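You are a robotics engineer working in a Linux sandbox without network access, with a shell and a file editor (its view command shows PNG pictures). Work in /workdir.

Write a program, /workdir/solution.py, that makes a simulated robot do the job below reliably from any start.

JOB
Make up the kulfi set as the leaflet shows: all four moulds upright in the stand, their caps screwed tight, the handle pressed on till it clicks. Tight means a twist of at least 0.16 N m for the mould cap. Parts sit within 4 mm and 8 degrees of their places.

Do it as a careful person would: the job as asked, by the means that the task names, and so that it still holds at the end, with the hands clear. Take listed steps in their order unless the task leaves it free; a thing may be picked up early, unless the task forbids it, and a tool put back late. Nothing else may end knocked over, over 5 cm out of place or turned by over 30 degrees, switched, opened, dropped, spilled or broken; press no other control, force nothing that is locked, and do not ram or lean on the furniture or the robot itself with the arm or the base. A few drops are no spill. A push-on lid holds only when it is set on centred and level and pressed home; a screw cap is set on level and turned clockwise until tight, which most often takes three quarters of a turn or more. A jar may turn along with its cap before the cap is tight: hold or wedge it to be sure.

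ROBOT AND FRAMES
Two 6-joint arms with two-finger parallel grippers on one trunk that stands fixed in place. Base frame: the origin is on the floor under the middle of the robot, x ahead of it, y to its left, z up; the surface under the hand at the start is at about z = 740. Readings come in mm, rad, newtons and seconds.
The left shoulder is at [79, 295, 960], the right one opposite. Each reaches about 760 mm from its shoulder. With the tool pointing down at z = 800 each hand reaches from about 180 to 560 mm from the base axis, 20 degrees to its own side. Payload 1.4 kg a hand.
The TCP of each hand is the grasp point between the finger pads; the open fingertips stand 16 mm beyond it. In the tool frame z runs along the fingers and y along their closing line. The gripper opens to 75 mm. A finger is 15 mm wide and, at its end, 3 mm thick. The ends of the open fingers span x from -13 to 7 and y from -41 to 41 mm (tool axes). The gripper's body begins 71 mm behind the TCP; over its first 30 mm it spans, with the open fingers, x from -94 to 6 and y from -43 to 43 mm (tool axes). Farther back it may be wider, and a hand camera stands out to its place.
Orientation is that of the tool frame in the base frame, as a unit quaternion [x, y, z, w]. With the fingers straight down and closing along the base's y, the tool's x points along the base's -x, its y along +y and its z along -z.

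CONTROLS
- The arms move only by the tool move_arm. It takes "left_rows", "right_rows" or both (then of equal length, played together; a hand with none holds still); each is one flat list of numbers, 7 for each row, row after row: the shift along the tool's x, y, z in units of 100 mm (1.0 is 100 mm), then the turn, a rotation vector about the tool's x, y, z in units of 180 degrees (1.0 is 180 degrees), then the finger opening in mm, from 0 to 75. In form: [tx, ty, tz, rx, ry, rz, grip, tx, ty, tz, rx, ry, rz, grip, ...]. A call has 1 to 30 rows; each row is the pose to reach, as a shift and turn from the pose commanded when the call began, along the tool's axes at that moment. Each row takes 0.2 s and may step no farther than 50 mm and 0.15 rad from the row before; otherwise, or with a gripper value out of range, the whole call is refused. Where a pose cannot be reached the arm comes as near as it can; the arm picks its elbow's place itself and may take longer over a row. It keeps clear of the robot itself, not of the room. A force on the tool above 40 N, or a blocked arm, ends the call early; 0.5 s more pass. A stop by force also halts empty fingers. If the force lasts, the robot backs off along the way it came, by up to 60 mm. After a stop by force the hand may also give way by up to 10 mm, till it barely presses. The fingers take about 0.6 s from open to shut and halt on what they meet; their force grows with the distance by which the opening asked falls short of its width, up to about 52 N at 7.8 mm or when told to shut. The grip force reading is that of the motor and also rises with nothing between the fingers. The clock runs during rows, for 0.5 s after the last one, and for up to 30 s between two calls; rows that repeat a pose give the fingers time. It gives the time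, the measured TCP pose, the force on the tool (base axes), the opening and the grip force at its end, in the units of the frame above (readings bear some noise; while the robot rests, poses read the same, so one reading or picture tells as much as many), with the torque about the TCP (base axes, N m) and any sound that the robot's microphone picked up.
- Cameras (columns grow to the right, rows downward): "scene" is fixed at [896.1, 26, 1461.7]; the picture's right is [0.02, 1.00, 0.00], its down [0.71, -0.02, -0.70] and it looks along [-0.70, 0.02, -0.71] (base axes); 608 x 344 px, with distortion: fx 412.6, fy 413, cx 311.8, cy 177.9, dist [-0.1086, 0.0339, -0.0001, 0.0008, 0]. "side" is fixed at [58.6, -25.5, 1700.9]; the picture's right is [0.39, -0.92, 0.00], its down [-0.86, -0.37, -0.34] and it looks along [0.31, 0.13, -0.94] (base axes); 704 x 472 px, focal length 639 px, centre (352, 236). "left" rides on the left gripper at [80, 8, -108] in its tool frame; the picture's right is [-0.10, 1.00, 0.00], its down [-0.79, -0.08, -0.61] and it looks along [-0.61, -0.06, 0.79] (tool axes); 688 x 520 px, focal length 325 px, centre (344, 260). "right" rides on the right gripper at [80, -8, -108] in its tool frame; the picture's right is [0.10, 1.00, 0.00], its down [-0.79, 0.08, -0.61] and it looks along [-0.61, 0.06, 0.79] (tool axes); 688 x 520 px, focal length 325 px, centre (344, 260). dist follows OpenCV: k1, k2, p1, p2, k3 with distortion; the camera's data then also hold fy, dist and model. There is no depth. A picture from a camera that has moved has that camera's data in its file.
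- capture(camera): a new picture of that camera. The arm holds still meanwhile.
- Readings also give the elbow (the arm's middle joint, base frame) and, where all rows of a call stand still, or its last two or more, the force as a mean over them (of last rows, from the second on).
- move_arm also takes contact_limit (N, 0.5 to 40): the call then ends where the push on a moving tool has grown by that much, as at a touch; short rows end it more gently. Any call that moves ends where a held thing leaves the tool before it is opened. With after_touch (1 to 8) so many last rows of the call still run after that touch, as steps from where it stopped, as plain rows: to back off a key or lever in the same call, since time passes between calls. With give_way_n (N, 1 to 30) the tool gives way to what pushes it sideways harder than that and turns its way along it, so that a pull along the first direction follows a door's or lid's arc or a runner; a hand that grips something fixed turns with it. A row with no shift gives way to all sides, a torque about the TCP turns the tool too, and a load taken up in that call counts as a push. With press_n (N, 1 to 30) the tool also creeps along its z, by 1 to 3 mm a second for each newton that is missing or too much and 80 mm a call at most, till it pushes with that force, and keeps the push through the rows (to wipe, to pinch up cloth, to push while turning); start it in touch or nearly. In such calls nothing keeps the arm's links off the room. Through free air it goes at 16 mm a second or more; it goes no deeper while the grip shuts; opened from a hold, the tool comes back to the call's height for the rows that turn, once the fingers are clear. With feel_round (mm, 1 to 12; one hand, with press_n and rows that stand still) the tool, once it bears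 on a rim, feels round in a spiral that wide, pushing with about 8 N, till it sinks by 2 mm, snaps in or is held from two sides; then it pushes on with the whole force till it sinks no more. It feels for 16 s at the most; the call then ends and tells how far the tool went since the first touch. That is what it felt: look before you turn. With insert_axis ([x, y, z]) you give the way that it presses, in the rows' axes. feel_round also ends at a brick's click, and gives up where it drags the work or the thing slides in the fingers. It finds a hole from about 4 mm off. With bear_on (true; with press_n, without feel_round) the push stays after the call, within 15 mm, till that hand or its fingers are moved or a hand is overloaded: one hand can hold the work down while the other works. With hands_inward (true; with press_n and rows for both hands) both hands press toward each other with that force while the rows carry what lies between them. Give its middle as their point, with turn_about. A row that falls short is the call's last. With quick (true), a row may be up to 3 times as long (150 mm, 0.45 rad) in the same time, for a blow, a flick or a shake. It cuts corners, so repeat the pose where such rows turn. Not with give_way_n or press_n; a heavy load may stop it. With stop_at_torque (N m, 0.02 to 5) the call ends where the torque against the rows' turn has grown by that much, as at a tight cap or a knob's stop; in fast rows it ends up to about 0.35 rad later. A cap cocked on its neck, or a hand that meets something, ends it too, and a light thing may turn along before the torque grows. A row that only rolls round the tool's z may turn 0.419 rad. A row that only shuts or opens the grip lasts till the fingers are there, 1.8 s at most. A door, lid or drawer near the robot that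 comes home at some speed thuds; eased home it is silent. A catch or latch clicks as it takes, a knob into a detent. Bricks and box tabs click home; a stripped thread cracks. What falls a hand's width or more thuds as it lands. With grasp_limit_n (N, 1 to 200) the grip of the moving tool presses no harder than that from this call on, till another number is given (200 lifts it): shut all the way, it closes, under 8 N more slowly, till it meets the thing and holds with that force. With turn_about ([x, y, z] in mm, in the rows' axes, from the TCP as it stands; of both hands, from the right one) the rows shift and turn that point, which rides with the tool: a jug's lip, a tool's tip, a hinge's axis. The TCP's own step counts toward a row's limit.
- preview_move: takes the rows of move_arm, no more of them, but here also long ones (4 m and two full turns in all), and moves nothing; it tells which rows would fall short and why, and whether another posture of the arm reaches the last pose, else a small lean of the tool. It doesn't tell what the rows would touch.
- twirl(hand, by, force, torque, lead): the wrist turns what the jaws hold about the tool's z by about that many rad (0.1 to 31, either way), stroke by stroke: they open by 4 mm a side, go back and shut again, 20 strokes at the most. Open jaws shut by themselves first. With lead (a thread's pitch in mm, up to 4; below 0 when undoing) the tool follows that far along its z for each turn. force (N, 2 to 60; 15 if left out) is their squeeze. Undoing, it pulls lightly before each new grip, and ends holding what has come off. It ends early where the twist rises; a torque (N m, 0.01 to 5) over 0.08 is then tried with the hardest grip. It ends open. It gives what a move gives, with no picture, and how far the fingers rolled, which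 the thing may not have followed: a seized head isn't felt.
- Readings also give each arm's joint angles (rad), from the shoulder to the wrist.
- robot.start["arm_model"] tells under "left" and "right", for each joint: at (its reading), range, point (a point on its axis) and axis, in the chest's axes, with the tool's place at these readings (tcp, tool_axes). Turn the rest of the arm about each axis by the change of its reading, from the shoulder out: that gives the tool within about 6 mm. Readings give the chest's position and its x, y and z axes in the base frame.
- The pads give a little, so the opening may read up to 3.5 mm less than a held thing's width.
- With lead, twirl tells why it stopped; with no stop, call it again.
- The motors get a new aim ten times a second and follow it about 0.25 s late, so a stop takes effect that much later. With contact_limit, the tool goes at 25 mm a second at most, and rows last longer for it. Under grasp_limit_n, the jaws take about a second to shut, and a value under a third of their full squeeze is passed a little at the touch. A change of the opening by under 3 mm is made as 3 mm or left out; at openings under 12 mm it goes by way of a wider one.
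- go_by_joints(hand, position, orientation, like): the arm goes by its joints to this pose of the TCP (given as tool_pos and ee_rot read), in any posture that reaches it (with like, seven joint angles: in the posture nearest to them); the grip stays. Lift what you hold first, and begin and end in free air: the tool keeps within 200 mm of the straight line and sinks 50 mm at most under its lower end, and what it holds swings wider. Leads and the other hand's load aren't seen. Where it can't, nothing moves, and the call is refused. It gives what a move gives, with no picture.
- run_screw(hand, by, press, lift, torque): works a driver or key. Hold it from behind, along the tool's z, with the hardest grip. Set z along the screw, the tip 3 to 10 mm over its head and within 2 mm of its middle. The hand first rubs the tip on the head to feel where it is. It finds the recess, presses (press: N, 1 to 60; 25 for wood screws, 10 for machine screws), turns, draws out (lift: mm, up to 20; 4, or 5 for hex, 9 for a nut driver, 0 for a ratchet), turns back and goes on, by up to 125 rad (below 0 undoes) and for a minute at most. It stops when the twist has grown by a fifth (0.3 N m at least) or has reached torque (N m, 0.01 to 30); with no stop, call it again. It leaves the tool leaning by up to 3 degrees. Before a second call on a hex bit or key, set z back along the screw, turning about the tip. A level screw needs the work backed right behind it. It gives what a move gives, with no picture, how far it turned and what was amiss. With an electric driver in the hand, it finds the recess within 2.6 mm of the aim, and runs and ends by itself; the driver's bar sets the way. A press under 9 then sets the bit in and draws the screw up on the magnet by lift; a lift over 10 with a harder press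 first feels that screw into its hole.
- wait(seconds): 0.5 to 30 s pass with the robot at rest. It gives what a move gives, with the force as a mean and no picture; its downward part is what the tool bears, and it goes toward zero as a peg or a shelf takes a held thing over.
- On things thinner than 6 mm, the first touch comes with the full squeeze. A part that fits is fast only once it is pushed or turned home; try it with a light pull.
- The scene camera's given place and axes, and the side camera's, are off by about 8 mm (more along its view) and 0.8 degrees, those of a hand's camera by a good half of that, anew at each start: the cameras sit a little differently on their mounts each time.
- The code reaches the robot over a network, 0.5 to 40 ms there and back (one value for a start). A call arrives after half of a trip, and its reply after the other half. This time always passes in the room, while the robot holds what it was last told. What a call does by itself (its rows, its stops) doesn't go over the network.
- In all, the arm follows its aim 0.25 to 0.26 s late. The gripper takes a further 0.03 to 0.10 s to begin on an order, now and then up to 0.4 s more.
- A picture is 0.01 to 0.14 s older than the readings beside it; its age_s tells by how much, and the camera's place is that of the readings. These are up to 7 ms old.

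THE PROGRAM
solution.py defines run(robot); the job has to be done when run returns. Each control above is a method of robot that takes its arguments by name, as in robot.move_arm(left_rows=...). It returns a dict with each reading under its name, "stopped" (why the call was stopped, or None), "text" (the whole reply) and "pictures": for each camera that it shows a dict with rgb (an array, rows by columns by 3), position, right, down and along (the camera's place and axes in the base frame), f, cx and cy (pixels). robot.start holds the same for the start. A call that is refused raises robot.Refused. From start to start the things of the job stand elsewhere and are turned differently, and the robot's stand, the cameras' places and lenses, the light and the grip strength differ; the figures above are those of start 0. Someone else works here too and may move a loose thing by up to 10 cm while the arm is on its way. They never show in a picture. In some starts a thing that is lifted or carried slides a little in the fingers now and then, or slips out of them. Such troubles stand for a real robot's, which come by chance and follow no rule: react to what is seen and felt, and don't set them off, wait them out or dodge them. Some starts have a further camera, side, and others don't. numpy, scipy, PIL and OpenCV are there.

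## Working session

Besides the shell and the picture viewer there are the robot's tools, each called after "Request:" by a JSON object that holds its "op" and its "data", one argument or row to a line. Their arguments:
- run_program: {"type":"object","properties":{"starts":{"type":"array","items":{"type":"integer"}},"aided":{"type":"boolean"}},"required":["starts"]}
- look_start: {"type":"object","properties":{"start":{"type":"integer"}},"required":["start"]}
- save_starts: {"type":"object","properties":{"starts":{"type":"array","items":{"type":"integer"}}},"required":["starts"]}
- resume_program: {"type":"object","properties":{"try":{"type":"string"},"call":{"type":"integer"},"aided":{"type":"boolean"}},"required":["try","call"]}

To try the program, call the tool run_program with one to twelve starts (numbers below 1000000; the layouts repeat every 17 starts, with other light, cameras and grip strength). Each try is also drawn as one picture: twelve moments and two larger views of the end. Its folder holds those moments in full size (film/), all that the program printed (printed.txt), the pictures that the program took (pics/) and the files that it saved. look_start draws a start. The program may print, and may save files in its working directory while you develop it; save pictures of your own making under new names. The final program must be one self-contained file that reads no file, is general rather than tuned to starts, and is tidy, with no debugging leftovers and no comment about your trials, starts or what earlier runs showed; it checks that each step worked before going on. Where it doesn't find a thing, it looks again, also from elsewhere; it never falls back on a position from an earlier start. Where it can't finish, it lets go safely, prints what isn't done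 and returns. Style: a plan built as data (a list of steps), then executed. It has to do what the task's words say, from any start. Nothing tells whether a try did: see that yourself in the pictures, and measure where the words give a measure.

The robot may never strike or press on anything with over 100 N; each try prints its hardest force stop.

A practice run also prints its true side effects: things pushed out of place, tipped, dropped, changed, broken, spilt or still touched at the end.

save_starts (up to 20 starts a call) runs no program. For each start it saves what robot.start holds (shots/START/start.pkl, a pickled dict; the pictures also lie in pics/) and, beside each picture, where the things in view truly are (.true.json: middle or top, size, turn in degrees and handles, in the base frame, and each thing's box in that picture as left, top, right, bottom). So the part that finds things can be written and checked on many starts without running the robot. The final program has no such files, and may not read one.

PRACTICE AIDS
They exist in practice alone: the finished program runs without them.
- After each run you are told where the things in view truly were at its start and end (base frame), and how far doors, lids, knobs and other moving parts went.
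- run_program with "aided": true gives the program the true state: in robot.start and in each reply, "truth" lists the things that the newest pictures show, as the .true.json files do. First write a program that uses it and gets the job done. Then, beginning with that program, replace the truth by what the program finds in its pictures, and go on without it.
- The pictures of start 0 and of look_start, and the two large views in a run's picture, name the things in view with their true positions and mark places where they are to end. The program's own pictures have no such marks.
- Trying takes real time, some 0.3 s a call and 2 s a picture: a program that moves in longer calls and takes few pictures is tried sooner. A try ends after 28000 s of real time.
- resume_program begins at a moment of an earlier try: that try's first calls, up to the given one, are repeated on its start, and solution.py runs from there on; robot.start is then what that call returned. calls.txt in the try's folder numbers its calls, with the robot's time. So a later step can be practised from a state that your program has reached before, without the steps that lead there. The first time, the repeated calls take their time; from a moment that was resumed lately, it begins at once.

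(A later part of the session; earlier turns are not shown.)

```bash
cd /workdir && cat src/70_job* | head -420
```

```text
# ---------------------------------------------------------------- the steps of the job

EASY = 1.6
STAND_WEIGHT = 2.5 * UP
FLEX = 0.2
HOOK_TILT, HOOK_PULL, CAP_BORE = 15, 1.4, 20.4
# Screwing: the grasps on the mould and on its cap, the handiest first; the twist (N m) of a cap that still
# runs free, and by how much it has risen when the cap is well tight.
HOLDING, TURNING, SCREW_OPENING = grasps(68, 4, -66, -60, -54), grasps(11, 8, 33, 42, 50), 58
FREE_RUNNING, TIGHT, MOST_TURN = 0.08, 0.23, 1100 * DEG
PRESSING = grasps(HANDLE_LENGTH, 14, 0)[0] @ shift(1.5, 0, 0)

Stance = collections.namedtuple("Stance", "cost holder hold turning turns")


def rolled(T, a):
    return T @ pose(rz(a), np.zeros(3))


def circling(T, radius):
    """Poses that wind out from T in a level spiral of two turns, and in again."""
    steps = np.linspace(0, 1, 21)[1:]
    sizes = radius * np.minimum(steps / 0.8, (1 - steps) / 0.2)
    return [shift(size * rz(4 * np.pi * step)[:, 0]) @ T for step, size in zip(steps, sizes)]


class Job(Workplace):
    """The steps. Each one checks its result and raises Failed if that is not as it should be."""

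    # taking and leaving
    def take(self, part, plan):
        """Picks up a part with the Hold that plan() gives for it as it lies. Returns the arm that has it."""
        world, grip = self.world, GRIPS[part.shape]
        for _ in range(4):
            hold = plan()
            if not hold:
                raise Failed(f"no way to take the {part.shape.name} as it lies")
            arm, before = hold.arm, part.pose
            arm.grip = grip.opening
            self.travel(arm, backed(hold.pick))
            self.relocate(self.look(arm), part)
            pick = part.pose @ inv(before) @ hold.pick
            change = untwist(inv(hold.pick) @ pick)
            if norm(change[:3]) < 8 and norm(change[3:]) < 0.15 and world.risk(arm, [pick], grip.opening, [part]) < np.inf:
                break
        else:
            raise Failed(f"the {part.shape.name} does not keep still")
        self.come_down(arm, pick)
        self.shut(arm, part.shape)
        arm.held = Part(part.shape, inv(arm.tool()) @ part.pose)
        if part in world.loose:
            world.loose.remove(part)
        return arm

    def approach(self, arm, goal):
        """Brings the hand before a pose on the stand, which goal() gives by the newest picture."""
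        for _ in range(3):
            before = goal()
            self.travel(arm, backed(before))
            self.relocate(self.look(arm), self.world.stand)
            if norm((goal() - before)[:3, 3]) < 8:
                return
        raise Failed("the stand does not keep still")

    def come_down(self, arm, T):
        """Brings the open fingers down round something."""
        arm.settle(backed(T, 22), 2.0)
        if arm.settle(T, 1.2) > 3.5:
            raise Failed("the fingers came down on something")

    def shut(self, arm, shape):
        grip = GRIPS[shape]
        arm.set_grip(0, grip.squeeze)
        if not grip.widths[0] < arm.opening() < grip.widths[1]:
            raise Failed(f"the fingers shut on {arm.opening():.0f} mm, not on the {shape.name}")

    def lift(self, arm, height=50):
        arm.line(backed(arm.tool(), height), mm=20, rest=1)
        self.look(arm)

    def let_go(self, arm, opening):
        """Takes the load off the arm, opens the fingers and draws them back."""
        T = arm.tool()
        arm.trim = np.zeros(6)
        arm.line(T, rest=1)
        arm.set_grip(opening)
        arm.held = None
        arm.line(backed(T), mm=20)

    def way_round(self, arm, goal, entry=0.0):
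        """The best tool pose that puts the held part at a goal, or None."""
        return self.world.best_spin(arm, arm.held.shape, goal, inv(arm.held.pose), entry)[1]

    def put_down(self, arm, spots):
        """Sets the held part down at the first of these poses on the table that suits the way it is held."""
        shape = arm.held.shape
        for spot in spots:
            tool = self.way_round(arm, spot)
            if tool is not None:
                break
        else:
            raise Failed(f"there is nowhere to put the {shape.name} down")
        goal = lambda: aligned(tool, arm.held.pose, spot)
        self.travel(arm, raised(goal(), 35))
        with contextlib.suppress(Failed):
            self.look(arm)
        arm.settle(raised(goal(), 12), 1.2)
        arm.line(goal(), force=-1.5 * UP, mm=5, rest=1)
        part = Part(shape, arm.holding())
        self.let_go(arm, GRIPS[shape].opening)
        self.world.loose.append(part)
        self.relocate(self.look(arm), part)

    def set_aside(self, part, onward=lambda spot: 0.0, shunned=None):
        """Moves a loose part to a free spot, where its onward way is easy. Tells whether there was one."""
        world, choice = self.world, GRIPS[part.shape].carrying
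        if not world.transfer(self.arms, part, part.pose, choice):
            return False
        least, best, spots = np.inf, None, world.spots(part, shunned)[:80]
        for rank, spot in enumerate(spots):
            cost = 0.1 * rank + onward(spot) if 0.1 * rank < least else np.inf
            if cost < least:
                cost += cost_of(world.transfer(self.arms, part, spot, choice))
                least, best = min((least, best), (cost, spot), key=lambda option: option[0])
        if best is not None:
            arm = self.take(part, lambda: world.transfer(self.arms, part, best, choice))
            self.lift(arm)
            self.put_down(arm, [best] + spots)
        return best is not None

    def fetch(self, shape, ring):
        """Picks up a part of this shape in a way that suits its place, first moving things if need be."""
        world = self.world
        for _ in range(6):
            costs = {part: cost_of(world.fitting(self.arms, part, ring)) for part in world.loose if part.shape is shape}
            if not costs:
                raise Failed(f"no loose {shape.name} is to be seen")
            easiest = min(costs, key=costs.get)
            if costs[easiest] > EASY and any(self.bring_nearer(part, ring) for part in costs):
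                continue
            if costs[easiest] < np.inf:
                arm = self.take(easiest, lambda: world.fitting(self.arms, easiest, ring))
                self.lift(arm)
                return arm
            if not (self.make_room(list(costs), 130) or any(map(self.shove, costs))):
                break
        raise Failed(f"no {shape.name} lies so that it can be taken")

    def make_room(self, parts, within):
        """Sets aside the loose part that crowds these parts most. Tells whether there was one."""
        crowding = lambda point: min(norm(point - part.middle()) for part in parts)
        others = sorted((other for other in self.world.loose if other not in parts), key=lambda other: crowding(other.middle()))
        return any(self.set_aside(other, lambda spot: 0.0 if crowding(apply(spot, other.shape.centre)) > within else np.inf)
                   for other in others if crowding(other.middle()) < within)

    def shove(self, part):
        """Pushes a part that is too hemmed in to be taken, no farther than it goes lightly. Tells whether there was a way."""
        shove = min(self.world.shoves(self.arms, part), key=cost_of, default=None)
        if cost_of(shove) == np.inf:
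            return False
        arm = shove.arm
        arm.grip = 0.0
        self.travel(arm, backed(shove.start))
        self.come_down(arm, shove.start)
        for step in between([np.zeros(3), shove.step], 12):
            arm.line(shift(step) @ shove.start, mm=6)
            if norm((arm.tool() - shove.start)[:3, 3] - step) > 10:
                break
        arm.line(backed(arm.tool()), mm=15)
        self.survey()
        return True

    def bring_nearer(self, part, ring):
        def onward(spot):
            cost = cost_of(self.world.fitting(self.arms, part, ring, spot))
            return cost if cost < EASY - 0.3 else np.inf

        return self.set_aside(part, onward)

    # the stand
    def bring_stand(self):
        """Carries the stand to where both hands can work each ring."""
        world, stand = self.world, self.world.stand
        for place in world.work_places(self.arms)[:20:4]:
            if all(self.set_aside(part, shunned=place) for part in world.in_the_way(place)):
                break
        else:
            raise Failed("there is no room for the stand within reach")
        arm = self.take(stand, lambda: world.transfer(self.arms, stand, place, GRIPS[STAND].carrying))
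        start, end = arm.tool(), place @ inv(arm.held.pose)
        arm.line(raised(start, 50), force=STAND_WEIGHT, mm=10)
        arm.line(raised(end, 50), raised(end, 14), force=STAND_WEIGHT, mm=15)
        arm.tremble(raised(end, 10), STAND_WEIGHT)
        arm.line(end, force=-1.0 * UP, mm=4, rest=1)
        world.move(stand, arm.holding())
        self.let_go(arm, GRIPS[STAND].opening)
        self.relocate(self.look(arm), stand)

    # fitting parts
    def bring(self, shape, ring, height):
        """Fetches a part and holds it so high over the entry of its place.

        Returns the arm and a function that gives the tool's pose for any such height, by the newest pictures.
        """
        arm = self.fetch(shape, ring)
        tool = self.way_round(arm, self.world.seat(shape, ring), travel_in(shape))
        if tool is None:
            raise Failed(f"the {shape.name} sits awry in the fingers")
        over = lambda height: aligned(tool, arm.held.pose, raised(self.world.seat(shape, ring, ENTRY), height))
        self.travel(arm, over(height))
        return arm, over

    def sunk(self, arm, ring, force):
        """How far the held part has gone in past the entry of its place, while it is pushed with this force."""
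        return self.world.seat(arm.held.shape, ring, ENTRY)[2, 3] - arm.holding()[2, 3] - FLEX * force

    def confirm(self, picture, shape, ring):
        """Checks that a part that was just let go stands in its place."""
        world = self.world
        part = Part(shape, world.seat(shape, ring))
        if presence([picture], shape, part.pose, world.backdrop()) < 0.6:
            raise Failed(f"the {shape.name} is not in its place")
        world.fitted[shape, ring] = part

    def seat_mould(self):
        """Puts a mould into the empty ring that lies farthest from the left arm."""
        world, depth = self.world, ENTRY[MOULD] - HOME[MOULD]
        ring = max((ring for ring in range(4) if (MOULD, ring) not in world.fitted),
                   key=lambda ring: norm(world.seat(MOULD, ring)[:3, 3] - arm_base(1)))
        arm, over = self.bring(MOULD, ring, HOVER)
        self.look(arm)
        self.relocate(self.watch(arm), world.stand)
        for height in (8, -24):
            if arm.settle(over(height), 1.5) > 6:
                raise Failed("the mould does not enter its ring")
        for force, radius in ((2, 0), (3, 3), (4, 6)):
            arm.line(over(-depth), *(circling(over(-depth), radius) if radius else []), force=-force * UP, mm=6, rest=1)
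            if self.sunk(arm, ring, force) > depth - 4:
                break
        else:
            raise Failed("the mould does not go down into its cup")
        self.let_go(arm, 56)
        self.confirm(self.watch(arm), MOULD, ring)

    def hook_on(self, arm, T, out):
        """Gets a cap, level on the rim at tool pose T, over the neck, which has more play than the cap has room.

        The cap is tilted, its low edge draws the neck to the end of its play, and about that edge it is levelled.
        """
        at = lambda along, up, tilt: nudge(T, np.r_[along * out + up * UP, tilt * DEG * np.cross(UP, out)],
                                           arm.held.pose[:3, 3])
        arm.settle(at(4.5, 5, HOOK_TILT), 1.2)
        arm.line(at(4.5, -0.5, HOOK_TILT), at(-3, 0, HOOK_TILT), mm=3)
        arm.line(*[at(-3, CAP_BORE * np.sin(tilt * DEG) - 5, tilt) for tilt in (HOOK_TILT, HOOK_TILT, 10, 5, 0, -3)],
                 force=-HOOK_PULL * out, mm=4, rad=0.045)
        arm.line(at(-3, -7, -2), at(0, -8, 0), force=-5 * UP, mm=4, rad=0.03, rest=1)

    def set_cap(self, ring):
        """Sets a cap over a mould's neck, hooking it on the way round that turns the stand back to square."""
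        world = self.world
        arm, over = self.bring(CAP, ring, 45)
        mould, seat = world.fitted[MOULD, ring], world.seat(CAP, ring)[:3, 3]
        across = unit(np.cross(UP, seat - arm_base(arm.side)))
        across *= np.copysign(1, np.cross(seat - world.stand.middle(), across)[2] * skew(world.stand.pose))
        for out in (across, -across, across):
            picture = self.look(arm)
            self.relocate(picture, world.stand)
            mould.pose = world.seat(MOULD, ring)
            self.refit([picture], mould, (1.5, 1.5, 0.5, 0.03, 0.03, 1e-3), (8, 5, 3, 3))
            lean = apply(mould.pose, (0, 0, MOULD_LENGTH)) - world.seat(CAP, ring)[:3, 3]
            self.hook_on(arm, shift(*lean[:2], 0) @ over(0), out)
            self.look(arm)
            if self.sunk(arm, ring, 5) > 4.5:
                break
            arm.line(over(5), over(45), mm=10, rest=1)
        else:
            raise Failed("the cap does not go over the neck")
        self.let_go(arm, 60)
        self.confirm(self.look(arm), CAP, ring)

    # screwing
    def screw_stance(self, ring):
        """The best Stance for screwing a cap, with the hands leaning in from opposite sides; None if there is none."""
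        world, stances = self.world, []
        own = [world.fitted[MOULD, ring], world.fitted[CAP, ring]]
        for holder, (rank, grasp), spin in itertools.product(self.arms, enumerate(HOLDING), np.arange(0, 360, 7.5) * DEG):
            hold, turner = rolled(world.seat(MOULD, ring), spin) @ grasp, self.other(holder)
            cost = 0.15 * rank + world.risk(holder, [hold, backed(hold, 15), backed(hold)], SCREW_OPENING, own)
            for penalty, turning in enumerate(TURNING if cost < np.inf else []):
                def free(turn):
                    q, room = turner.solve(rolled(world.seat(CAP, ring), turn) @ turning, 1)
                    return (room > 0.12 and turner.gap_to(holder, q, holder.solve(hold, 1)[0]) > 11
                            and world.clearance(turner, q, SCREW_OPENING, without=own) > 6)

                for possible, turns in itertools.groupby(spin + np.arange(32, -33, -8) * DEG, free):
                    turns = list(turns)
                    if possible and len(turns) > 3:
                        stances.append(Stance(cost + 0.4 * penalty + 8 / len(turns), holder,
                                              rolled(np.eye(4), spin) @ grasp, turning, turns))
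        return min(stances, key=lambda stance: stance.cost, default=None)

    def stroke(self, turner, at, turn, last, twists):
        """Turns the gripped cap from one angle to the last, in ever smaller steps as it bites. Tells whether it got tight.

        twists gathers what is felt. Each arm's reading errs by its friction, the one up and the other down.
        """
        rise = 0.0
        while turn > last + DEG and rise < TIGHT:
            turn = max(turn - np.interp(rise, (0.06, 0.08, 0.17), (16, 8, 4)) * DEG, last)
            turner.line(at(turn), rad=0.1)
            twists.append((turner.reading("wrist_torque")[2] - self.other(turner).reading("wrist_torque")[2]) / 2)
            rise = twists[-1] - np.median(twists)
        return rise >= TIGHT

    def tighten_cap(self, ring):
        """One hand holds the mould; the other turns the cap clockwise, stroke by stroke, till it is tight."""
        world = self.world
        for arm in self.arms:
            arm.grip = SCREW_OPENING
        stance = self.screw_stance(ring)
        if not stance and self.make_room([world.fitted[CAP, ring]], 260):
            stance = self.screw_stance(ring)
        if not stance:
            raise Failed("the hands have no room round the mould")
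        holder, turner = stance.holder, self.other(stance.holder)
        hold = lambda: world.seat(MOULD, ring) @ stance.hold
        self.approach(holder, hold)
        self.come_down(holder, hold())
        self.shut(holder, MOULD)
        at = lambda turn: rolled(raised(world.seat(CAP, ring), 2), turn) @ stance.turning
        first, last = stance.turns[0], stance.turns[-1]
        middle, twists = at((first + last) / 2), [FREE_RUNNING] * 7
        self.travel(turner, backed(middle, 60), alone=False)
        self.come_down(turner, middle)
        for _ in range(int(MOST_TURN / (first - last))):
            turner.line(middle, at(first), rest=1)
            self.shut(turner, CAP)
            tight = self.stroke(turner, at, first, last, twists)
            turner.set_grip(SCREW_OPENING)
            if tight:
                break
        else:
            raise Failed("the cap does not get tight")
        turner.line(middle, backed(middle, 60), mm=20)
        self.let_go(holder, SCREW_OPENING)
        world.fitted[CAP, ring].home = True
        self.relocate(self.look(holder), world.stand)

    # the handle
    def find_peg(self, arm, T):
        """Lets the held handle bear lightly on the peg at tool pose T, and trembles and circles till it slips on."""
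        arm.line(T, force=-1.5 * UP, mm=3, rest=1)
        for radius in (0, 0, 2.5, 5):
            if radius:
                arm.line(*circling(T, radius), force=-2 * UP, mm=6, rest=1)
            else:
                arm.tremble(T, -2 * UP)
            if self.sunk(arm, None, 2) > 4:
                return True
        return False

    def set_handle(self):
        arm, over = self.bring(HANDLE, None, 60)
        arm.reply.pop("heard", None)
        for _ in range(3):
            arm.settle(over(60))
            self.pinpoint(arm)
            arm.settle(over(7), tries=4)
            if self.find_peg(arm, over(-2)):
                self.pinpoint(arm)
                if self.sunk(arm, None, 0) > 3.5:
                    break
            arm.line(raised(arm.tool(), 15), over(60), mm=10)
        else:
            raise Failed("the handle does not go onto its peg")
        self.let_go(arm, 46)
        self.confirm(self.watch(arm), HANDLE, None)

    def press_handle(self):
        """Presses on the handle's top with the shut fingertips, harder and harder till it clicks."""
        world, handle = self.world, self.world.fitted[HANDLE, None]
        options = {arm: world.best_spin(arm, HANDLE, world.seat(HANDLE, None), PRESSING, without=[handle]) for arm in self.arms}
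        arm = min(options, key=lambda arm: options[arm][0])
        if options[arm][1] is None:
            raise Failed("no hand reaches the top of the handle")
        on_stand = inv(world.stand.pose) @ options[arm][1]
        top = lambda: world.stand.pose @ on_stand
        arm.grip = 0.0
        self.approach(arm, top)
        arm.settle(raised(top(), 14), tries=4)
        for force in (4, 10, 16, 22, 28, 33, 38):
            arm.line(raised(top(), 3), force=-force * UP, mm=8, rest=2)
            if any(sound in arm.reply.get("heard", "") for sound in ("snap", "click")):
                handle.home = True
                break
        arm.line(top(), raised(top(), 20), backed(top()), mm=15, rest=1)
        if not handle.home:
            raise Failed("the handle does not click")

    def inspect(self):
        """Looks at the finished set from both sides. What is not in its place is no longer counted as fitted."""
        pictures = [picture for arm in self.arms for picture in self.view(arm, self.world.stand.middle(), 300)]
        if not self.refit(pictures, self.world.stand, LEVEL):
            raise Failed("the stand is not where it was")
        self.find_fitted(pictures)
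        if len(self.world.fitted) < len(PLACES):
            raise Failed("a part is not in its place")
        self.inspected = True

    # after a mishap
    def clear_hand(self, arm):
        """Gets a hand empty and clear. What it still holds is laid on the board."""
        held = arm.held
        if held and held.shape is not STAND and arm.opening() > GRIPS[held.shape].widths[0]:
            arm.line(raised(arm.tool(), 55), mm=15)
            self.put_down(arm, self.world.spots(Part(held.shape, arm.holding())))
        elif held and arm.opening() > GRIPS[held.shape].widths[0]:
            arm.line(raised(arm.tool(), BOARD_Z - arm.holding()[2, 3]), mm=5, rest=1)
            self.let_go(arm, GRIPS[STAND].opening)
        elif arm.tool()[2, 3] < BOARD_Z + 170:
```

```bash
cd /workdir && cat src/70_job* | tail -n +421; cat src/90_run*
```

```text
            self.let_go(arm, np.clip(arm.opening() + 12, 30, OPEN) if arm.grip == 0 else arm.grip)
        arm.held = None

    def recover(self):
        """Leaves both hands empty and clear, the upper one first, and has the table looked over anew."""
        for arm in sorted(self.arms, key=lambda arm: -arm.tool()[2, 3]):
            if self.world:
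                self.world.mishaps.append(arm.tool())
            for _ in range(3):
                with contextlib.suppress(*self.troubles):
                    arm.regain()
                    self.clear_hand(arm)
                    break
        self.surveyed = False


# ---------------------------------------------------------------- the plan

Step = collections.namedtuple("Step", "title action arguments done most_tries", defaults=[10])


def has(job, place):
    return bool(job.world) and place in job.world.fitted


def is_home(job, place):
    return has(job, place) and job.world.fitted[place].home


def moulds_in(job):
    return sum(has(job, (MOULD, ring)) for ring in range(4))


def stand_in_reach(job):
    return bool(job.world) and (moulds_in(job) > 0 or misplacement(job.arms, job.world.stand.pose) < 1)


PLAN = [
    Step("calibrate the arms", Job.calibrate, (), lambda job: job.calibrated),
    Step("find the parts", Job.survey, (), lambda job: job.surveyed, 30),
    Step("bring the stand within reach", Job.bring_stand, (), stand_in_reach),
    *[Step(f"stand mould {n} upright", Job.seat_mould, (), lambda job, n=n: moulds_in(job) >= n) for n in (1, 2, 3, 4)],
    *[Step(f"set cap {n + 1} on", Job.set_cap, (n,), lambda job, n=n: has(job, (CAP, n))) for n in range(4)],
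    *[Step(f"screw cap {n + 1} tight", Job.tighten_cap, (n,), lambda job, n=n: is_home(job, (CAP, n))) for n in range(4)],
    Step("set the handle on", Job.set_handle, (), lambda job: has(job, (HANDLE, None))),
    Step("press the handle till it clicks", Job.press_handle, (), lambda job: is_home(job, (HANDLE, None))),
    Step("check the set", Job.inspect, (), lambda job: job.inspected),
]


def run(robot):
    """Does the first step that is not done, again and again. A step that fails is cleared up and tried anew."""
    job, tries = Job(robot), collections.Counter()
    while True:
        step = next((step for step in PLAN if not step.done(job)), None)
        if step is None or tries[step] >= step.most_tries:
            break
        tries[step] += 1
        try:
            step.action(job, *step.arguments)
        except job.troubles as trouble:
            print(f"Could not {step.title}: {trouble}.")
            job.recover()
    with contextlib.suppress(*job.troubles):
        job.park()
    left = [step.title for step in PLAN if not step.done(job)]
    print("Not done: " + "; ".join(left) + "." if left else "The kulfi set is made up.")
```

```bash
cd /workdir && cat dev/mkdev.sh dev/d2.py dev/ed.py dev/smoke.py dev/brief.sh; ls dev; ls runs | tail -30
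```

```text
#!/bin/bash
# mkdev.sh [RUN CALL] -- "python settings"
cd /workdir; S=""
if [ -n "$2" ]; then S=$(python3 -c "import zlib,base64;print('BASE=$2; STATE=%r'%base64.b64encode(zlib.compress(open('runs/$1/state_$2.pkl','rb').read())))"); fi
printf '%s\n%s\n' "$S" "$3" > /tmp/settings.py
src/build.sh ../dev/d_common.py ../dev/d2.py $4 /tmp/settings.py
# ---- dev only: logging, state saving, resuming
import base64, io, zlib
SHAPES={s.name:s for s in (BOARD,STAND,MOULD,CAP,HANDLE)}
class Pk(pickle.Pickler):
    def persistent_id(s,o):
        if isinstance(o,Shape): return o.name
        if isinstance(o,Tap): return 'robot'
        if o is World or o is Part: return o.__name__
def dump_state(job):
    b=io.BytesIO(); arms=[{k:v for k,v in a.__dict__.items() if k not in('reply','sightings')} for a in job.arms]
    Pk(b).dump(({k:v for k,v in job.__dict__.items() if k not in ('arms','robot','troubles')},arms)); return b.getvalue()
def load_state(job,data):
    class U(pickle.Unpickler):
        def persistent_load(s,i): return job.robot if i=='robot' else SHAPES.get(i) or globals()[i]
        def find_class(s,m,n): return globals()[n] if n in ('Part','World') else super().find_class(m,n)
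    d,arms=U(io.BytesIO(data)).load(); job.__dict__.update(d)
    for a,x in zip(job.arms,arms): a.__dict__.update(x)
    if job.world:
        for p in [job.world.board]+job.world.parts(): p.pose=pose(Rotation.from_matrix(p.pose[:3,:3]).as_matrix(),p.pose[:3,3])
def save_log(robot):
    for n,k,r in robot.log:
        for p in r.get('pictures',{}).values():
            if p['rgb'].ndim==3: p['rgb']=cv2.imencode('.jpg',p['rgb'][...,::-1],[cv2.IMWRITE_JPEG_QUALITY,97,cv2.IMWRITE_JPEG_SAMPLING_FACTOR,cv2.IMWRITE_JPEG_SAMPLING_FACTOR_444])[1]
    pickle.dump(robot.log,open('log.pkl','wb'))
def load_log(path):
    L=pickle.load(open(path,'rb'))
    for n,k,r in L:
        for p in r.get('pictures',{}).values():
            if p['rgb'].ndim<3: p['rgb']=cv2.imdecode(p['rgb'],1)[...,::-1].copy()
    return L
QUICK=False
JOB=[]; STATE=None; BASE=0; UNTIL=None; STOP_ON_FAIL=False; VERBOSE=True
def wrap(cls,name,after):
    old=getattr(cls,name)
    def f(s,*a,**k):
        r=old(s,*a,**k); after(s,r,*a,**k); return r
    setattr(cls,name,f)
def N(s): return '#%d'%(BASE+len(s.robot.log))
def instrument():
    wrap(Arm,'settle',lambda s,r,T,*a,**k: print('    ',N(s),'settle %.1f'%r,T[:3,3],'trim',s.trim*1e3) if VERBOSE or r>(a[0] if a else .7)*1.5 else None)
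    wrap(Job,'shut',lambda s,r,arm,shape: print('    ',N(s),'shut',shape.name,arm.name,arm.opening(),arm.reading('grasp_force'),arm.tool()[:3,3],'z',arm.tool()[:3,2]*90) if s.other(arm).grip else None)
    def lk(s,r,arm):
        if arm.held and VERBOSE: print('    ',N(s),'held',versus(s.robot,arm.held.shape,arm.holding()),'in tool',apply(arm.held.pose,arm.held.shape.centre),np.degrees(arm.held.pose[:3,2]))
    wrap(Workplace,'look',lk)
    wrap(Workplace,'relocate',lambda s,r,p,part: print('    ',N(s),'seen',versus(s.robot,part.shape,part.pose)) if VERBOSE else None)
    wrap(Job,'sunk',lambda s,r,arm,ring,force: print('    ',N(s),'sunk %.1f'%r,force,'F',arm.reading('ft_force'),'tilt %.1f'%np.degrees(angle(arm.holding()[:3,2],UP))))
    wrap(Job,'stroke',lambda s,r,t,at,a,b,tw: print('    ',N(s),'tight',t.name,round((a-b)/DEG),'twists',' '.join('%.0f'%(100*v) for v in tw[7:]),t.reading('wrist_torque')[2],s.other(t).reading('wrist_torque')[2]) if r else None)
    wrap(Job,'hook_on',lambda s,r,arm,T,out: print('    ',N(s),'hooked',arm.name,out*10,'skew %.1f'%(skew(s.world.stand.pose)/DEG),'raw sunk %.1f'%(s.world.seat(CAP,0,ENTRY)[2,3]-arm.holding()[2,3]-1)))
    wrap(Job,'screw_stance',lambda s,r,ring: print('    ',N(s),'stance',r and (r.holder.name,round(float(r.cost),2),len(r.turns),round(angle(-r.hold[:3,2],UP)/DEG),round(angle(-r.turning[:3,2],UP)/DEG)),'skew %.1f'%(skew(s.world.stand.pose)/DEG)))
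    wrap(Workplace,'calibrate_arm',lambda s,r,arm: print('    ',N(s),'calibrated',arm.name,arm.error[:3],np.degrees(arm.error[3:12]),arm.error[12:15],np.degrees(arm.error[15:])))
    wrap(Arm,'settle',lambda s,r,*a,**k: open(f'state_{N(s)[1:]}.pkl','wb').write(dump_state(JOB[0])))
    def sv(s,r):
        print('    ',N(s),'fitted',[(k[0].name,k[1]) for k in s.world.fitted])
        for p in [s.world.stand]+s.world.loose: print('       ',versus(s.robot,p.shape,p.pose))
    wrap(Workplace,'survey',sv)
_presence=presence
def presence(*a):
    v=_presence(*a)
    if VERBOSE: print("       presence",a[1].name,v)
    return v
_run=run; _Job=Job
class Stop(BaseException): pass
def run(robot):
    global Job,PLAN
    global print
    import builtins; trace=open('trace.txt','w')
    def print(*a):
        builtins.print(*a,file=trace,flush=True)
        if a and str(a[0]).startswith(('Could not','Not done','The kulfi','end real')): builtins.print(str(' '.join(map(str,a)))[:200])
    robot=Tap(robot); instrument(); job=_Job(robot); JOB.append(job)
    if QUICK:   # only one cap is screwed all the way
        full=int(abs(robot.start['left_tool_pos'][0])*10)%4; _t=_Job.tighten_cap; _s=_Job.stroke; cur=[0]
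        def tighten_cap(s,ring): cur[0]=ring; return _t(s,ring)
        _Job.tighten_cap=tighten_cap; _Job.stroke=lambda s,*a: _s(s,*a) or cur[0]!=full
    if STATE: load_state(job,zlib.decompress(base64.b64decode(STATE)))
    def logged(step):
        def action(job,*a):
            n=BASE+len(robot.log); open(f'state_{n}.pkl','wb').write(dump_state(job))
            print(f'#{n} == {step.title}  (real {time.time()-robot.t0:.0f}, busy {robot.busy:.0f}, t {robot.log[-1][2].get("t") if robot.log else 0})')
            if UNTIL and step.title.startswith(UNTIL): raise Stop()
            try: return getattr(job,step.action.__name__)(*a)
            except Failed:
                print(N(job),'FAILED at',[f.name for f in traceback.extract_tb(__import__('sys').exc_info()[2])][1:])
                if STOP_ON_FAIL: traceback.print_exc(limit=0); raise Stop()
                raise
        return step._replace(action=action)
    PLAN=[logged(s) for s in PLAN]; Job=lambda r: job
    try: _run(robot)
    except Stop: pass
    except Exception: traceback.print_exc()
    print('end real',round(time.time()-robot.t0),'calls',len(robot.log))
    save_log(robot)
def sub(p,a,b):
    s=open(p).read(); assert s.count(a)==1,(p,a,s.count(a)); open(p,'w').write(s.replace(a,b))
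def cut(p,a,b,new):
    s=open(p).read(); i=s.index(a); j=s.index(b,i) if b else len(s); open(p,'w').write(s[:i]+new+s[j:])
M,S,V,A,W,K,J,R=['/workdir/src/'+n+'.py' for n in '10_math 20_shapes 30_vision 40_arm 50_world 60_workplace 70_job 90_run'.split()]
D2='/workdir/dev/d2.py'
# runs solution.py against a logged run's replies (in order) as far as they fit.  smoke.py RUN
import sys,os,pickle,runpy,cv2,tempfile
run=sys.argv[1]; L=pickle.load(open(f'/workdir/runs/{run}/log.pkl','rb')); most=int(sys.argv[2]) if len(sys.argv)>2 else 70
class End(BaseException): pass
class R:
    class Refused(Exception): pass
    start=pickle.load(open(f"/workdir/shots/{int(run.split('start')[1])%17}/start.pkl",'rb')); i=0
    def __getattr__(s,name):
        def f(**k):
            if s.i>=min(most,len(L)) or L[s.i][0]!=name or set(k)!=set(L[s.i][1]): raise End(s.i)
            r=L[s.i][2]; s.i+=1
            for p in r.get('pictures',{}).values(): p['rgb']=cv2.imdecode(p['rgb'],1)[...,::-1].copy()
            return r
        return f
os.chdir(tempfile.mkdtemp())
try: runpy.run_path('/workdir/solution.py')['run'](R())
except End as e: print('replayed',e,'calls')
#!/bin/bash
# brief.sh RUNDIR... : the notable lines
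for d in "$@"; do echo "=== $d"; grep -v "settle [012]\.\| held \|presence\| seen \| shut \|^        " $d/trace.txt | cut -c1-200; done
ba.py
ba2.py
base0.py
brief.sh
cal0.py
cal1.pkl
cal1.py
cal2.py
calls.py
cand.py
chain.py
cmd.py
d1.py
d2.py
d3.py
d_common.py
dbg.py
dry.py
e1.py
e2.py
e3.py
e4.py
ed.py
env.py
feas.py
fing.py
geo.json
geo.py
hold.py
hold2.py
kin.py
lean.py
lib.py
mk.sh
mkdev.sh
mont.py
mounts.pkl
off.py
overv.py
p1.py
p2.py
precal.py
reach.py
replay.py
smoke.py
src_038
src_039
stiff.py
stiff2.py
stress.py
surv.py
t1.py
vis.py
038_start55
038_start56
038_start57
038_start59
038_start61
038_start62
039_start69
039_start70
039_start74
039_start75
039_start77
039_start78
039_start79
039_start80
039_start81
039_start82
039_start83
039_start84
040_start69
040_start70
040_start74
040_start75
040_start77
040_start78
040_start79
040_start80
040_start81
040_start82
040_start83
040_start84
```

```bash
cd /workdir && dev/brief.sh runs/040_start84 | cut -c1-220 | head -120; ls runs/040_start84 | head -50; cat dev/lean.py dev/off.py
```

```text
=== runs/040_start84
#0 == calibrate the arms  (real 0, busy 0, t 0)
     #21 calibrated left [ 5.9 -1.9  0.7] [ 0.2 -0.7  0.4 -0.2  0.5  0.7  2.3 -0.2  0.2] [ 1.8 -0.7  1.3] [0.  0.1 0.1 0.3 0.6]
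     #40 calibrated right [-20.1   1.3   4.6] [-0.6 -0.1  0.4  0.2  0.4 -0.3 -4.6 -0.1 -5.6] [ 2.  -0.2  0.6] [-0.   0.1 -0.   0.3  0.5]
#42 == find the parts  (real 198, busy 92, t None)
     #55 fitted []
#55 == bring the stand within reach  (real 237, busy 110, t None)
#68 == stand mould 1 upright  (real 268, busy 140, t None)
     #84 sunk 39.2 2 F [ 1.1 -0.6  2.9] tilt 0.4
#89 == stand mould 2 upright  (real 322, busy 189, t None)
     #106 sunk 39.6 2 F [-0.9  0.6  4.9] tilt 0.2
#110 == stand mould 3 upright  (real 381, busy 242, t None)
     #142 sunk 39.1 2 F [-0.8 -0.5  3.4] tilt 0.4
#147 == stand mould 4 upright  (real 468, busy 321, t None)
     #181 sunk 39.5 2 F [-0.7 -0.7  3.4] tilt 0.1
#185 == set cap 1 on  (real 558, busy 400, t None)
     #216 hooked left [-5.9 -8.1  0. ] skew -0.4 raw sunk 7.8
     #217 sunk 8.1 5 F [-1.   1.3  4.7] tilt 0.5
#221 == set cap 2 on  (real 681, busy 494, t None)
     #236 hooked right [ 7.7 -6.4 -0. ] skew -0.6 raw sunk 7.0
     #237 sunk 6.9 5 F [0.1 1.  6.2] tilt 1.3
#241 == set cap 3 on  (real 734, busy 545, t None)
     #273 hooked right [-6.9  7.3  0. ] skew -1.1 raw sunk -1.0
     #274 sunk -0.8 5 F [ 2.  -1.5  7. ] tilt 2.8
     #279 settle 3.6 [345.7 -41.1 874. ] trim [-0.1  7.2  7.   9.6 -3.3  3.7]
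     #282 hooked right [ 6.9 -7.3 -0. ] skew -1.1 raw sunk -4.4
     #283 sunk -4.2 5 F [-1.5 -0.5 10.5] tilt 1.8
     #291 hooked right [-6.9  7.3  0. ] skew -1.3 raw sunk -3.8
     #292 sunk -3.5 5 F [ 0.3 -1.2  8.9] tilt 0.6
#293 FAILED at ['set_cap']
Could not set cap 3 on: the cap does not go over the neck.
#302 == find the parts  (real 983, busy 740, t None)
     #316 fitted [('cap', 1), ('cap', 0), ('mould', 3), ('mould', 1), ('mould', 0)]
#316 == stand mould 4 upright  (real 1029, busy 760, t None)
#331 FAILED at ['seat_mould', 'bring', 'fetch']
Could not stand mould 4 upright: no mould lies so that it can be taken.
#334 == find the parts  (real 1091, busy 807, t 794.7)
     #348 fitted [('cap', 1), ('cap', 0), ('mould', 3), ('mould', 1), ('mould', 0)]
#348 == stand mould 4 upright  (real 1126, busy 826, t None)
#348 FAILED at ['seat_mould', 'bring', 'fetch']
Could not stand mould 4 upright: no mould lies so that it can be taken.
#348 == find the parts  (real 1127, busy 826, t None)
     #362 fitted [('cap', 1), ('cap', 0), ('mould', 3), ('mould', 1), ('mould', 0)]
#362 == stand mould 4 upright  (real 1175, busy 853, t None)
#373 FAILED at ['seat_mould', 'f', 'relocate']
Could not stand mould 4 upright: the stand is not where it was.
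#384 == find the parts  (real 1253, busy 926, t None)
     #398 fitted [('cap', 1), ('cap', 0), ('mould', 3), ('mould', 1), ('mould', 0)]
#398 == stand mould 4 upright  (real 1285, busy 944, t None)
     #415 sunk 40.6 2 F [0.1 0.  3.2] tilt 0.6
#419 == set cap 3 on  (real 1344, busy 1000, t None)
     #434 hooked right [ 6.6 -7.6 -0. ] skew 6.2 raw sunk 7.2
     #435 sunk 7.0 5 F [-0.5  0.6  3. ] tilt 0.8
#439 == set cap 4 on  (real 1394, busy 1047, t None)
     #468 hooked right [-5.8  8.2  0. ] skew 3.8 raw sunk 6.6
     #469 sunk 6.9 5 F [2.8 0.2 6.7] tilt 0.3
#473 == screw cap 1 tight  (real 1515, busy 1133, t None)
     #473 stance ('left', 1.73, 8, 60, 42) skew 3.8
     #553 tight right 56 twists 11 0 8 8 6 7 6 10 10 5 10 8 12 8 12 -0 8 6 12 6 6 9 10 10 6 10 10 7 -4 6 6 8 0 8 8 12 14 24 35 0.38 -0.32
#559 == screw cap 2 tight  (real 1740, busy 1355, t None)
     #559 stance ('left', 1.99, 7, 66, 33) skew 2.9
     #640 tight right 48 twists 7 10 2 6 5 10 5 6 11 6 4 6 6 6 8 3 4 9 8 9 10 6 10 6 6 6 8 8 6 6 8 5 18 29 51 0.53 -0.49
#646 == screw cap 3 tight  (real 1969, busy 1580, t None)
     #646 stance ('right', 1.18, 7, 66, 33) skew 2.8
     #728 tight left 48 twists 7 9 10 9 8 12 8 8 7 4 11 6 9 6 10 9 7 8 5 8 7 9 12 8 8 6 10 8 4 12 6 8 16 30 35 0.43 -0.27
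#734 == screw cap 4 tight  (real 2169, busy 1772, t None)
     #734 stance ('right', 2.35, 8, 60, 42) skew 2.7
     #815 tight left 56 twists 10 5 8 0 10 8 7 8 12 12 6 6 11 8 8 7 10 8 7 5 9 10 7 6 10 10 6 8 9 8 8 6 9 9 11 8 14 31 30 32 0.35 -0.3
#821 == set the handle on  (real 2368, busy 1967, t None)
     #864 sunk 6.9 2 F [-1.1  0.8  0.2] tilt 0.8
     #868 sunk 7.9 0 F [-0.5  1.4 -0.6] tilt 2.2
#873 == press the handle till it clicks  (real 2523, busy 2105, t None)
    >> 883 heard: snap
#884 == check the set  (real 2548, busy 2128, t 1869.2)
The kulfi set is made up.
end real 2560 calls 890
calls.txt
film
film.png
log.pkl
pics
printed.txt
solution.py
state_0.pkl
state_104.pkl
state_105.pkl
state_110.pkl
state_114.pkl
state_115.pkl
state_122.pkl
state_130.pkl
state_131.pkl
state_140.pkl
state_141.pkl
state_147.pkl
state_151.pkl
state_152.pkl
state_158.pkl
state_166.pkl
state_167.pkl
state_178.pkl
state_180.pkl
state_185.pkl
state_189.pkl
state_190.pkl
state_196.pkl
state_205.pkl
state_206.pkl
state_213.pkl
state_221.pkl
state_225.pkl
state_226.pkl
state_233.pkl
state_241.pkl
state_245.pkl
state_246.pkl
state_253.pkl
state_261.pkl
state_262.pkl
state_270.pkl
state_279.pkl
state_288.pkl
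state_297.pkl
state_302.pkl
state_316.pkl
state_319.pkl
# lean measured in logged surveys / inspections / set_cap pictures
exec(open('/workdir/dev/off.py').read())
import re
VERBOSE=False
for g in sys.argv[1:]:
  for d in sorted(glob.glob('/workdir/runs/'+g)):
    if not os.path.exists(d+'/trace.txt') or not os.path.exists(d+'/log.pkl'): continue
    run=os.path.basename(d); t=open(d+'/trace.txt').read(); o=None
    st=[(int(m[1]),m[2]) for m in re.finditer(r'^#(\d+) (?:== |FAILED)(.*)',t,re.M)]+[(10**6,'')]
    hooks=[int(x) for x in re.findall(r'#(\d+) hooked',t)]
    for (a,n),(b,_) in zip(st,st[1:]):
        if not n.startswith(('find the','check','set cap')): continue
        o=o or Off(run,a); load_state(o.job,open(f'{d}/state_{a}.pkl','rb').read()); job=o.job; w=job.world
        calls=[i+1 for i,(m,k,r) in enumerate(o.L) if m=='capture' and a<=i<b]; t0=time.time()
        if n.startswith('set cap'):
            ring=int(n[8])-1; h=[x for x in hooks if a<x<b][:1]
            if not h: continue
            c=max(c for c in calls if c<h[0]); ss=[int(os.path.basename(f)[6:-4]) for f in glob.glob(d+'/state_*')]
            load_state(job,open(f'{d}/state_{min(s for s in ss if s>c)}.pkl','rb').read()); w=job.world; old=w.lean(ring)
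            o.pic(c); p=job.look(o.arm); job.relocate(p,w.stand); w.fitted[MOULD,ring].pose=job.fit_lean([p],MOULD,ring)
            x=min((x for x in o.truth if x['name']=='kulfi mould'),key=lambda x:norm(w.fitted[MOULD,ring].middle()-x['centre']))
            print('CAP',run,c,'lean %.1f'%norm(w.lean(ring)),'old %.1f'%norm(old),'diff %.1f'%norm(old-w.lean(ring)),'dz %.1f'%(w.fitted[MOULD,ring].pose-w.seat(MOULD,ring))[2,3],'true',x['tilt'],flush=True)
        else:
            pics=[o.pic(c) for c in calls]; was=set(w.fitted)
            if not job.refit(pics,w.stand,LEVEL): continue
            job.find_fitted(pics)
            print('SURV',run,a,len(was),'changed',[(k[0].name,k[1]) for k in was^set(w.fitted)],'lean',np.array([norm(w.lean(r)) for r in range(4) if w.in_ring(r)]),'dz',np.array([(w.in_ring(r)[-1].pose-w.seat(w.in_ring(r)[-1].shape,r))[2,3] for r in range(4) if w.in_ring(r)]),'%.0fs'%(time.time()-t0),flush=True)
# offline: job state from a run + pictures from its log.  J=Off(run,state_call); p=J.pic(call)
exec(open('/workdir/dev/replay.py').read()); exec(open('/workdir/dev/d2.py').read().split('_run=run')[0])
class Off:
    def __init__(s,run,n,base=0,k=None,state_run=None):
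        s.L=load_log(f'/workdir/runs/{run}/log.pkl'); s.base=base
        class R: start=start(int(run.split('start')[1].split('_')[0])%17); Refused=Exception
        s.R=R; s.job=Job(Tap(R)); load_state(s.job,open(f'/workdir/runs/{state_run or run}/state_{n}.pkl','rb').read()); s.world=s.job.world
    def goto(s,call):
        for name,k,r in s.L[:call-s.base]:
            if name=='move_arm':
                s.job.arms[0].reply.update(r)
    def pic(s,call):
        s.goto(call); name,k,r=s.L[call-1-s.base]; assert name=='capture',name
        arm=[a for a in s.job.arms if a.name==k['camera']][0]; s.R.capture=staticmethod(lambda **k: r); s.arm=arm; s.truth=r.get('truth'); return arm.look()
    def calls(s,a=0,b=None):
        for i,(name,k,r) in list(enumerate(s.L,1+s.base))[a and a-1-s.base:b and b-s.base]:
            if name!='move_arm': print(i,name,k.get('camera')); continue
            h='left' if 'left_rows' in k else 'right'; print(i,h,len(k[h+'_rows'])//7,'t',r['t'],r[h+'_tool_pos'],'F',r[h+'_ft_force'],'M',r[h+'_wrist_torque'],'g',r[h+'_grip_width'],*[l for l in extra(r) if 'stops so far' not in l])
```

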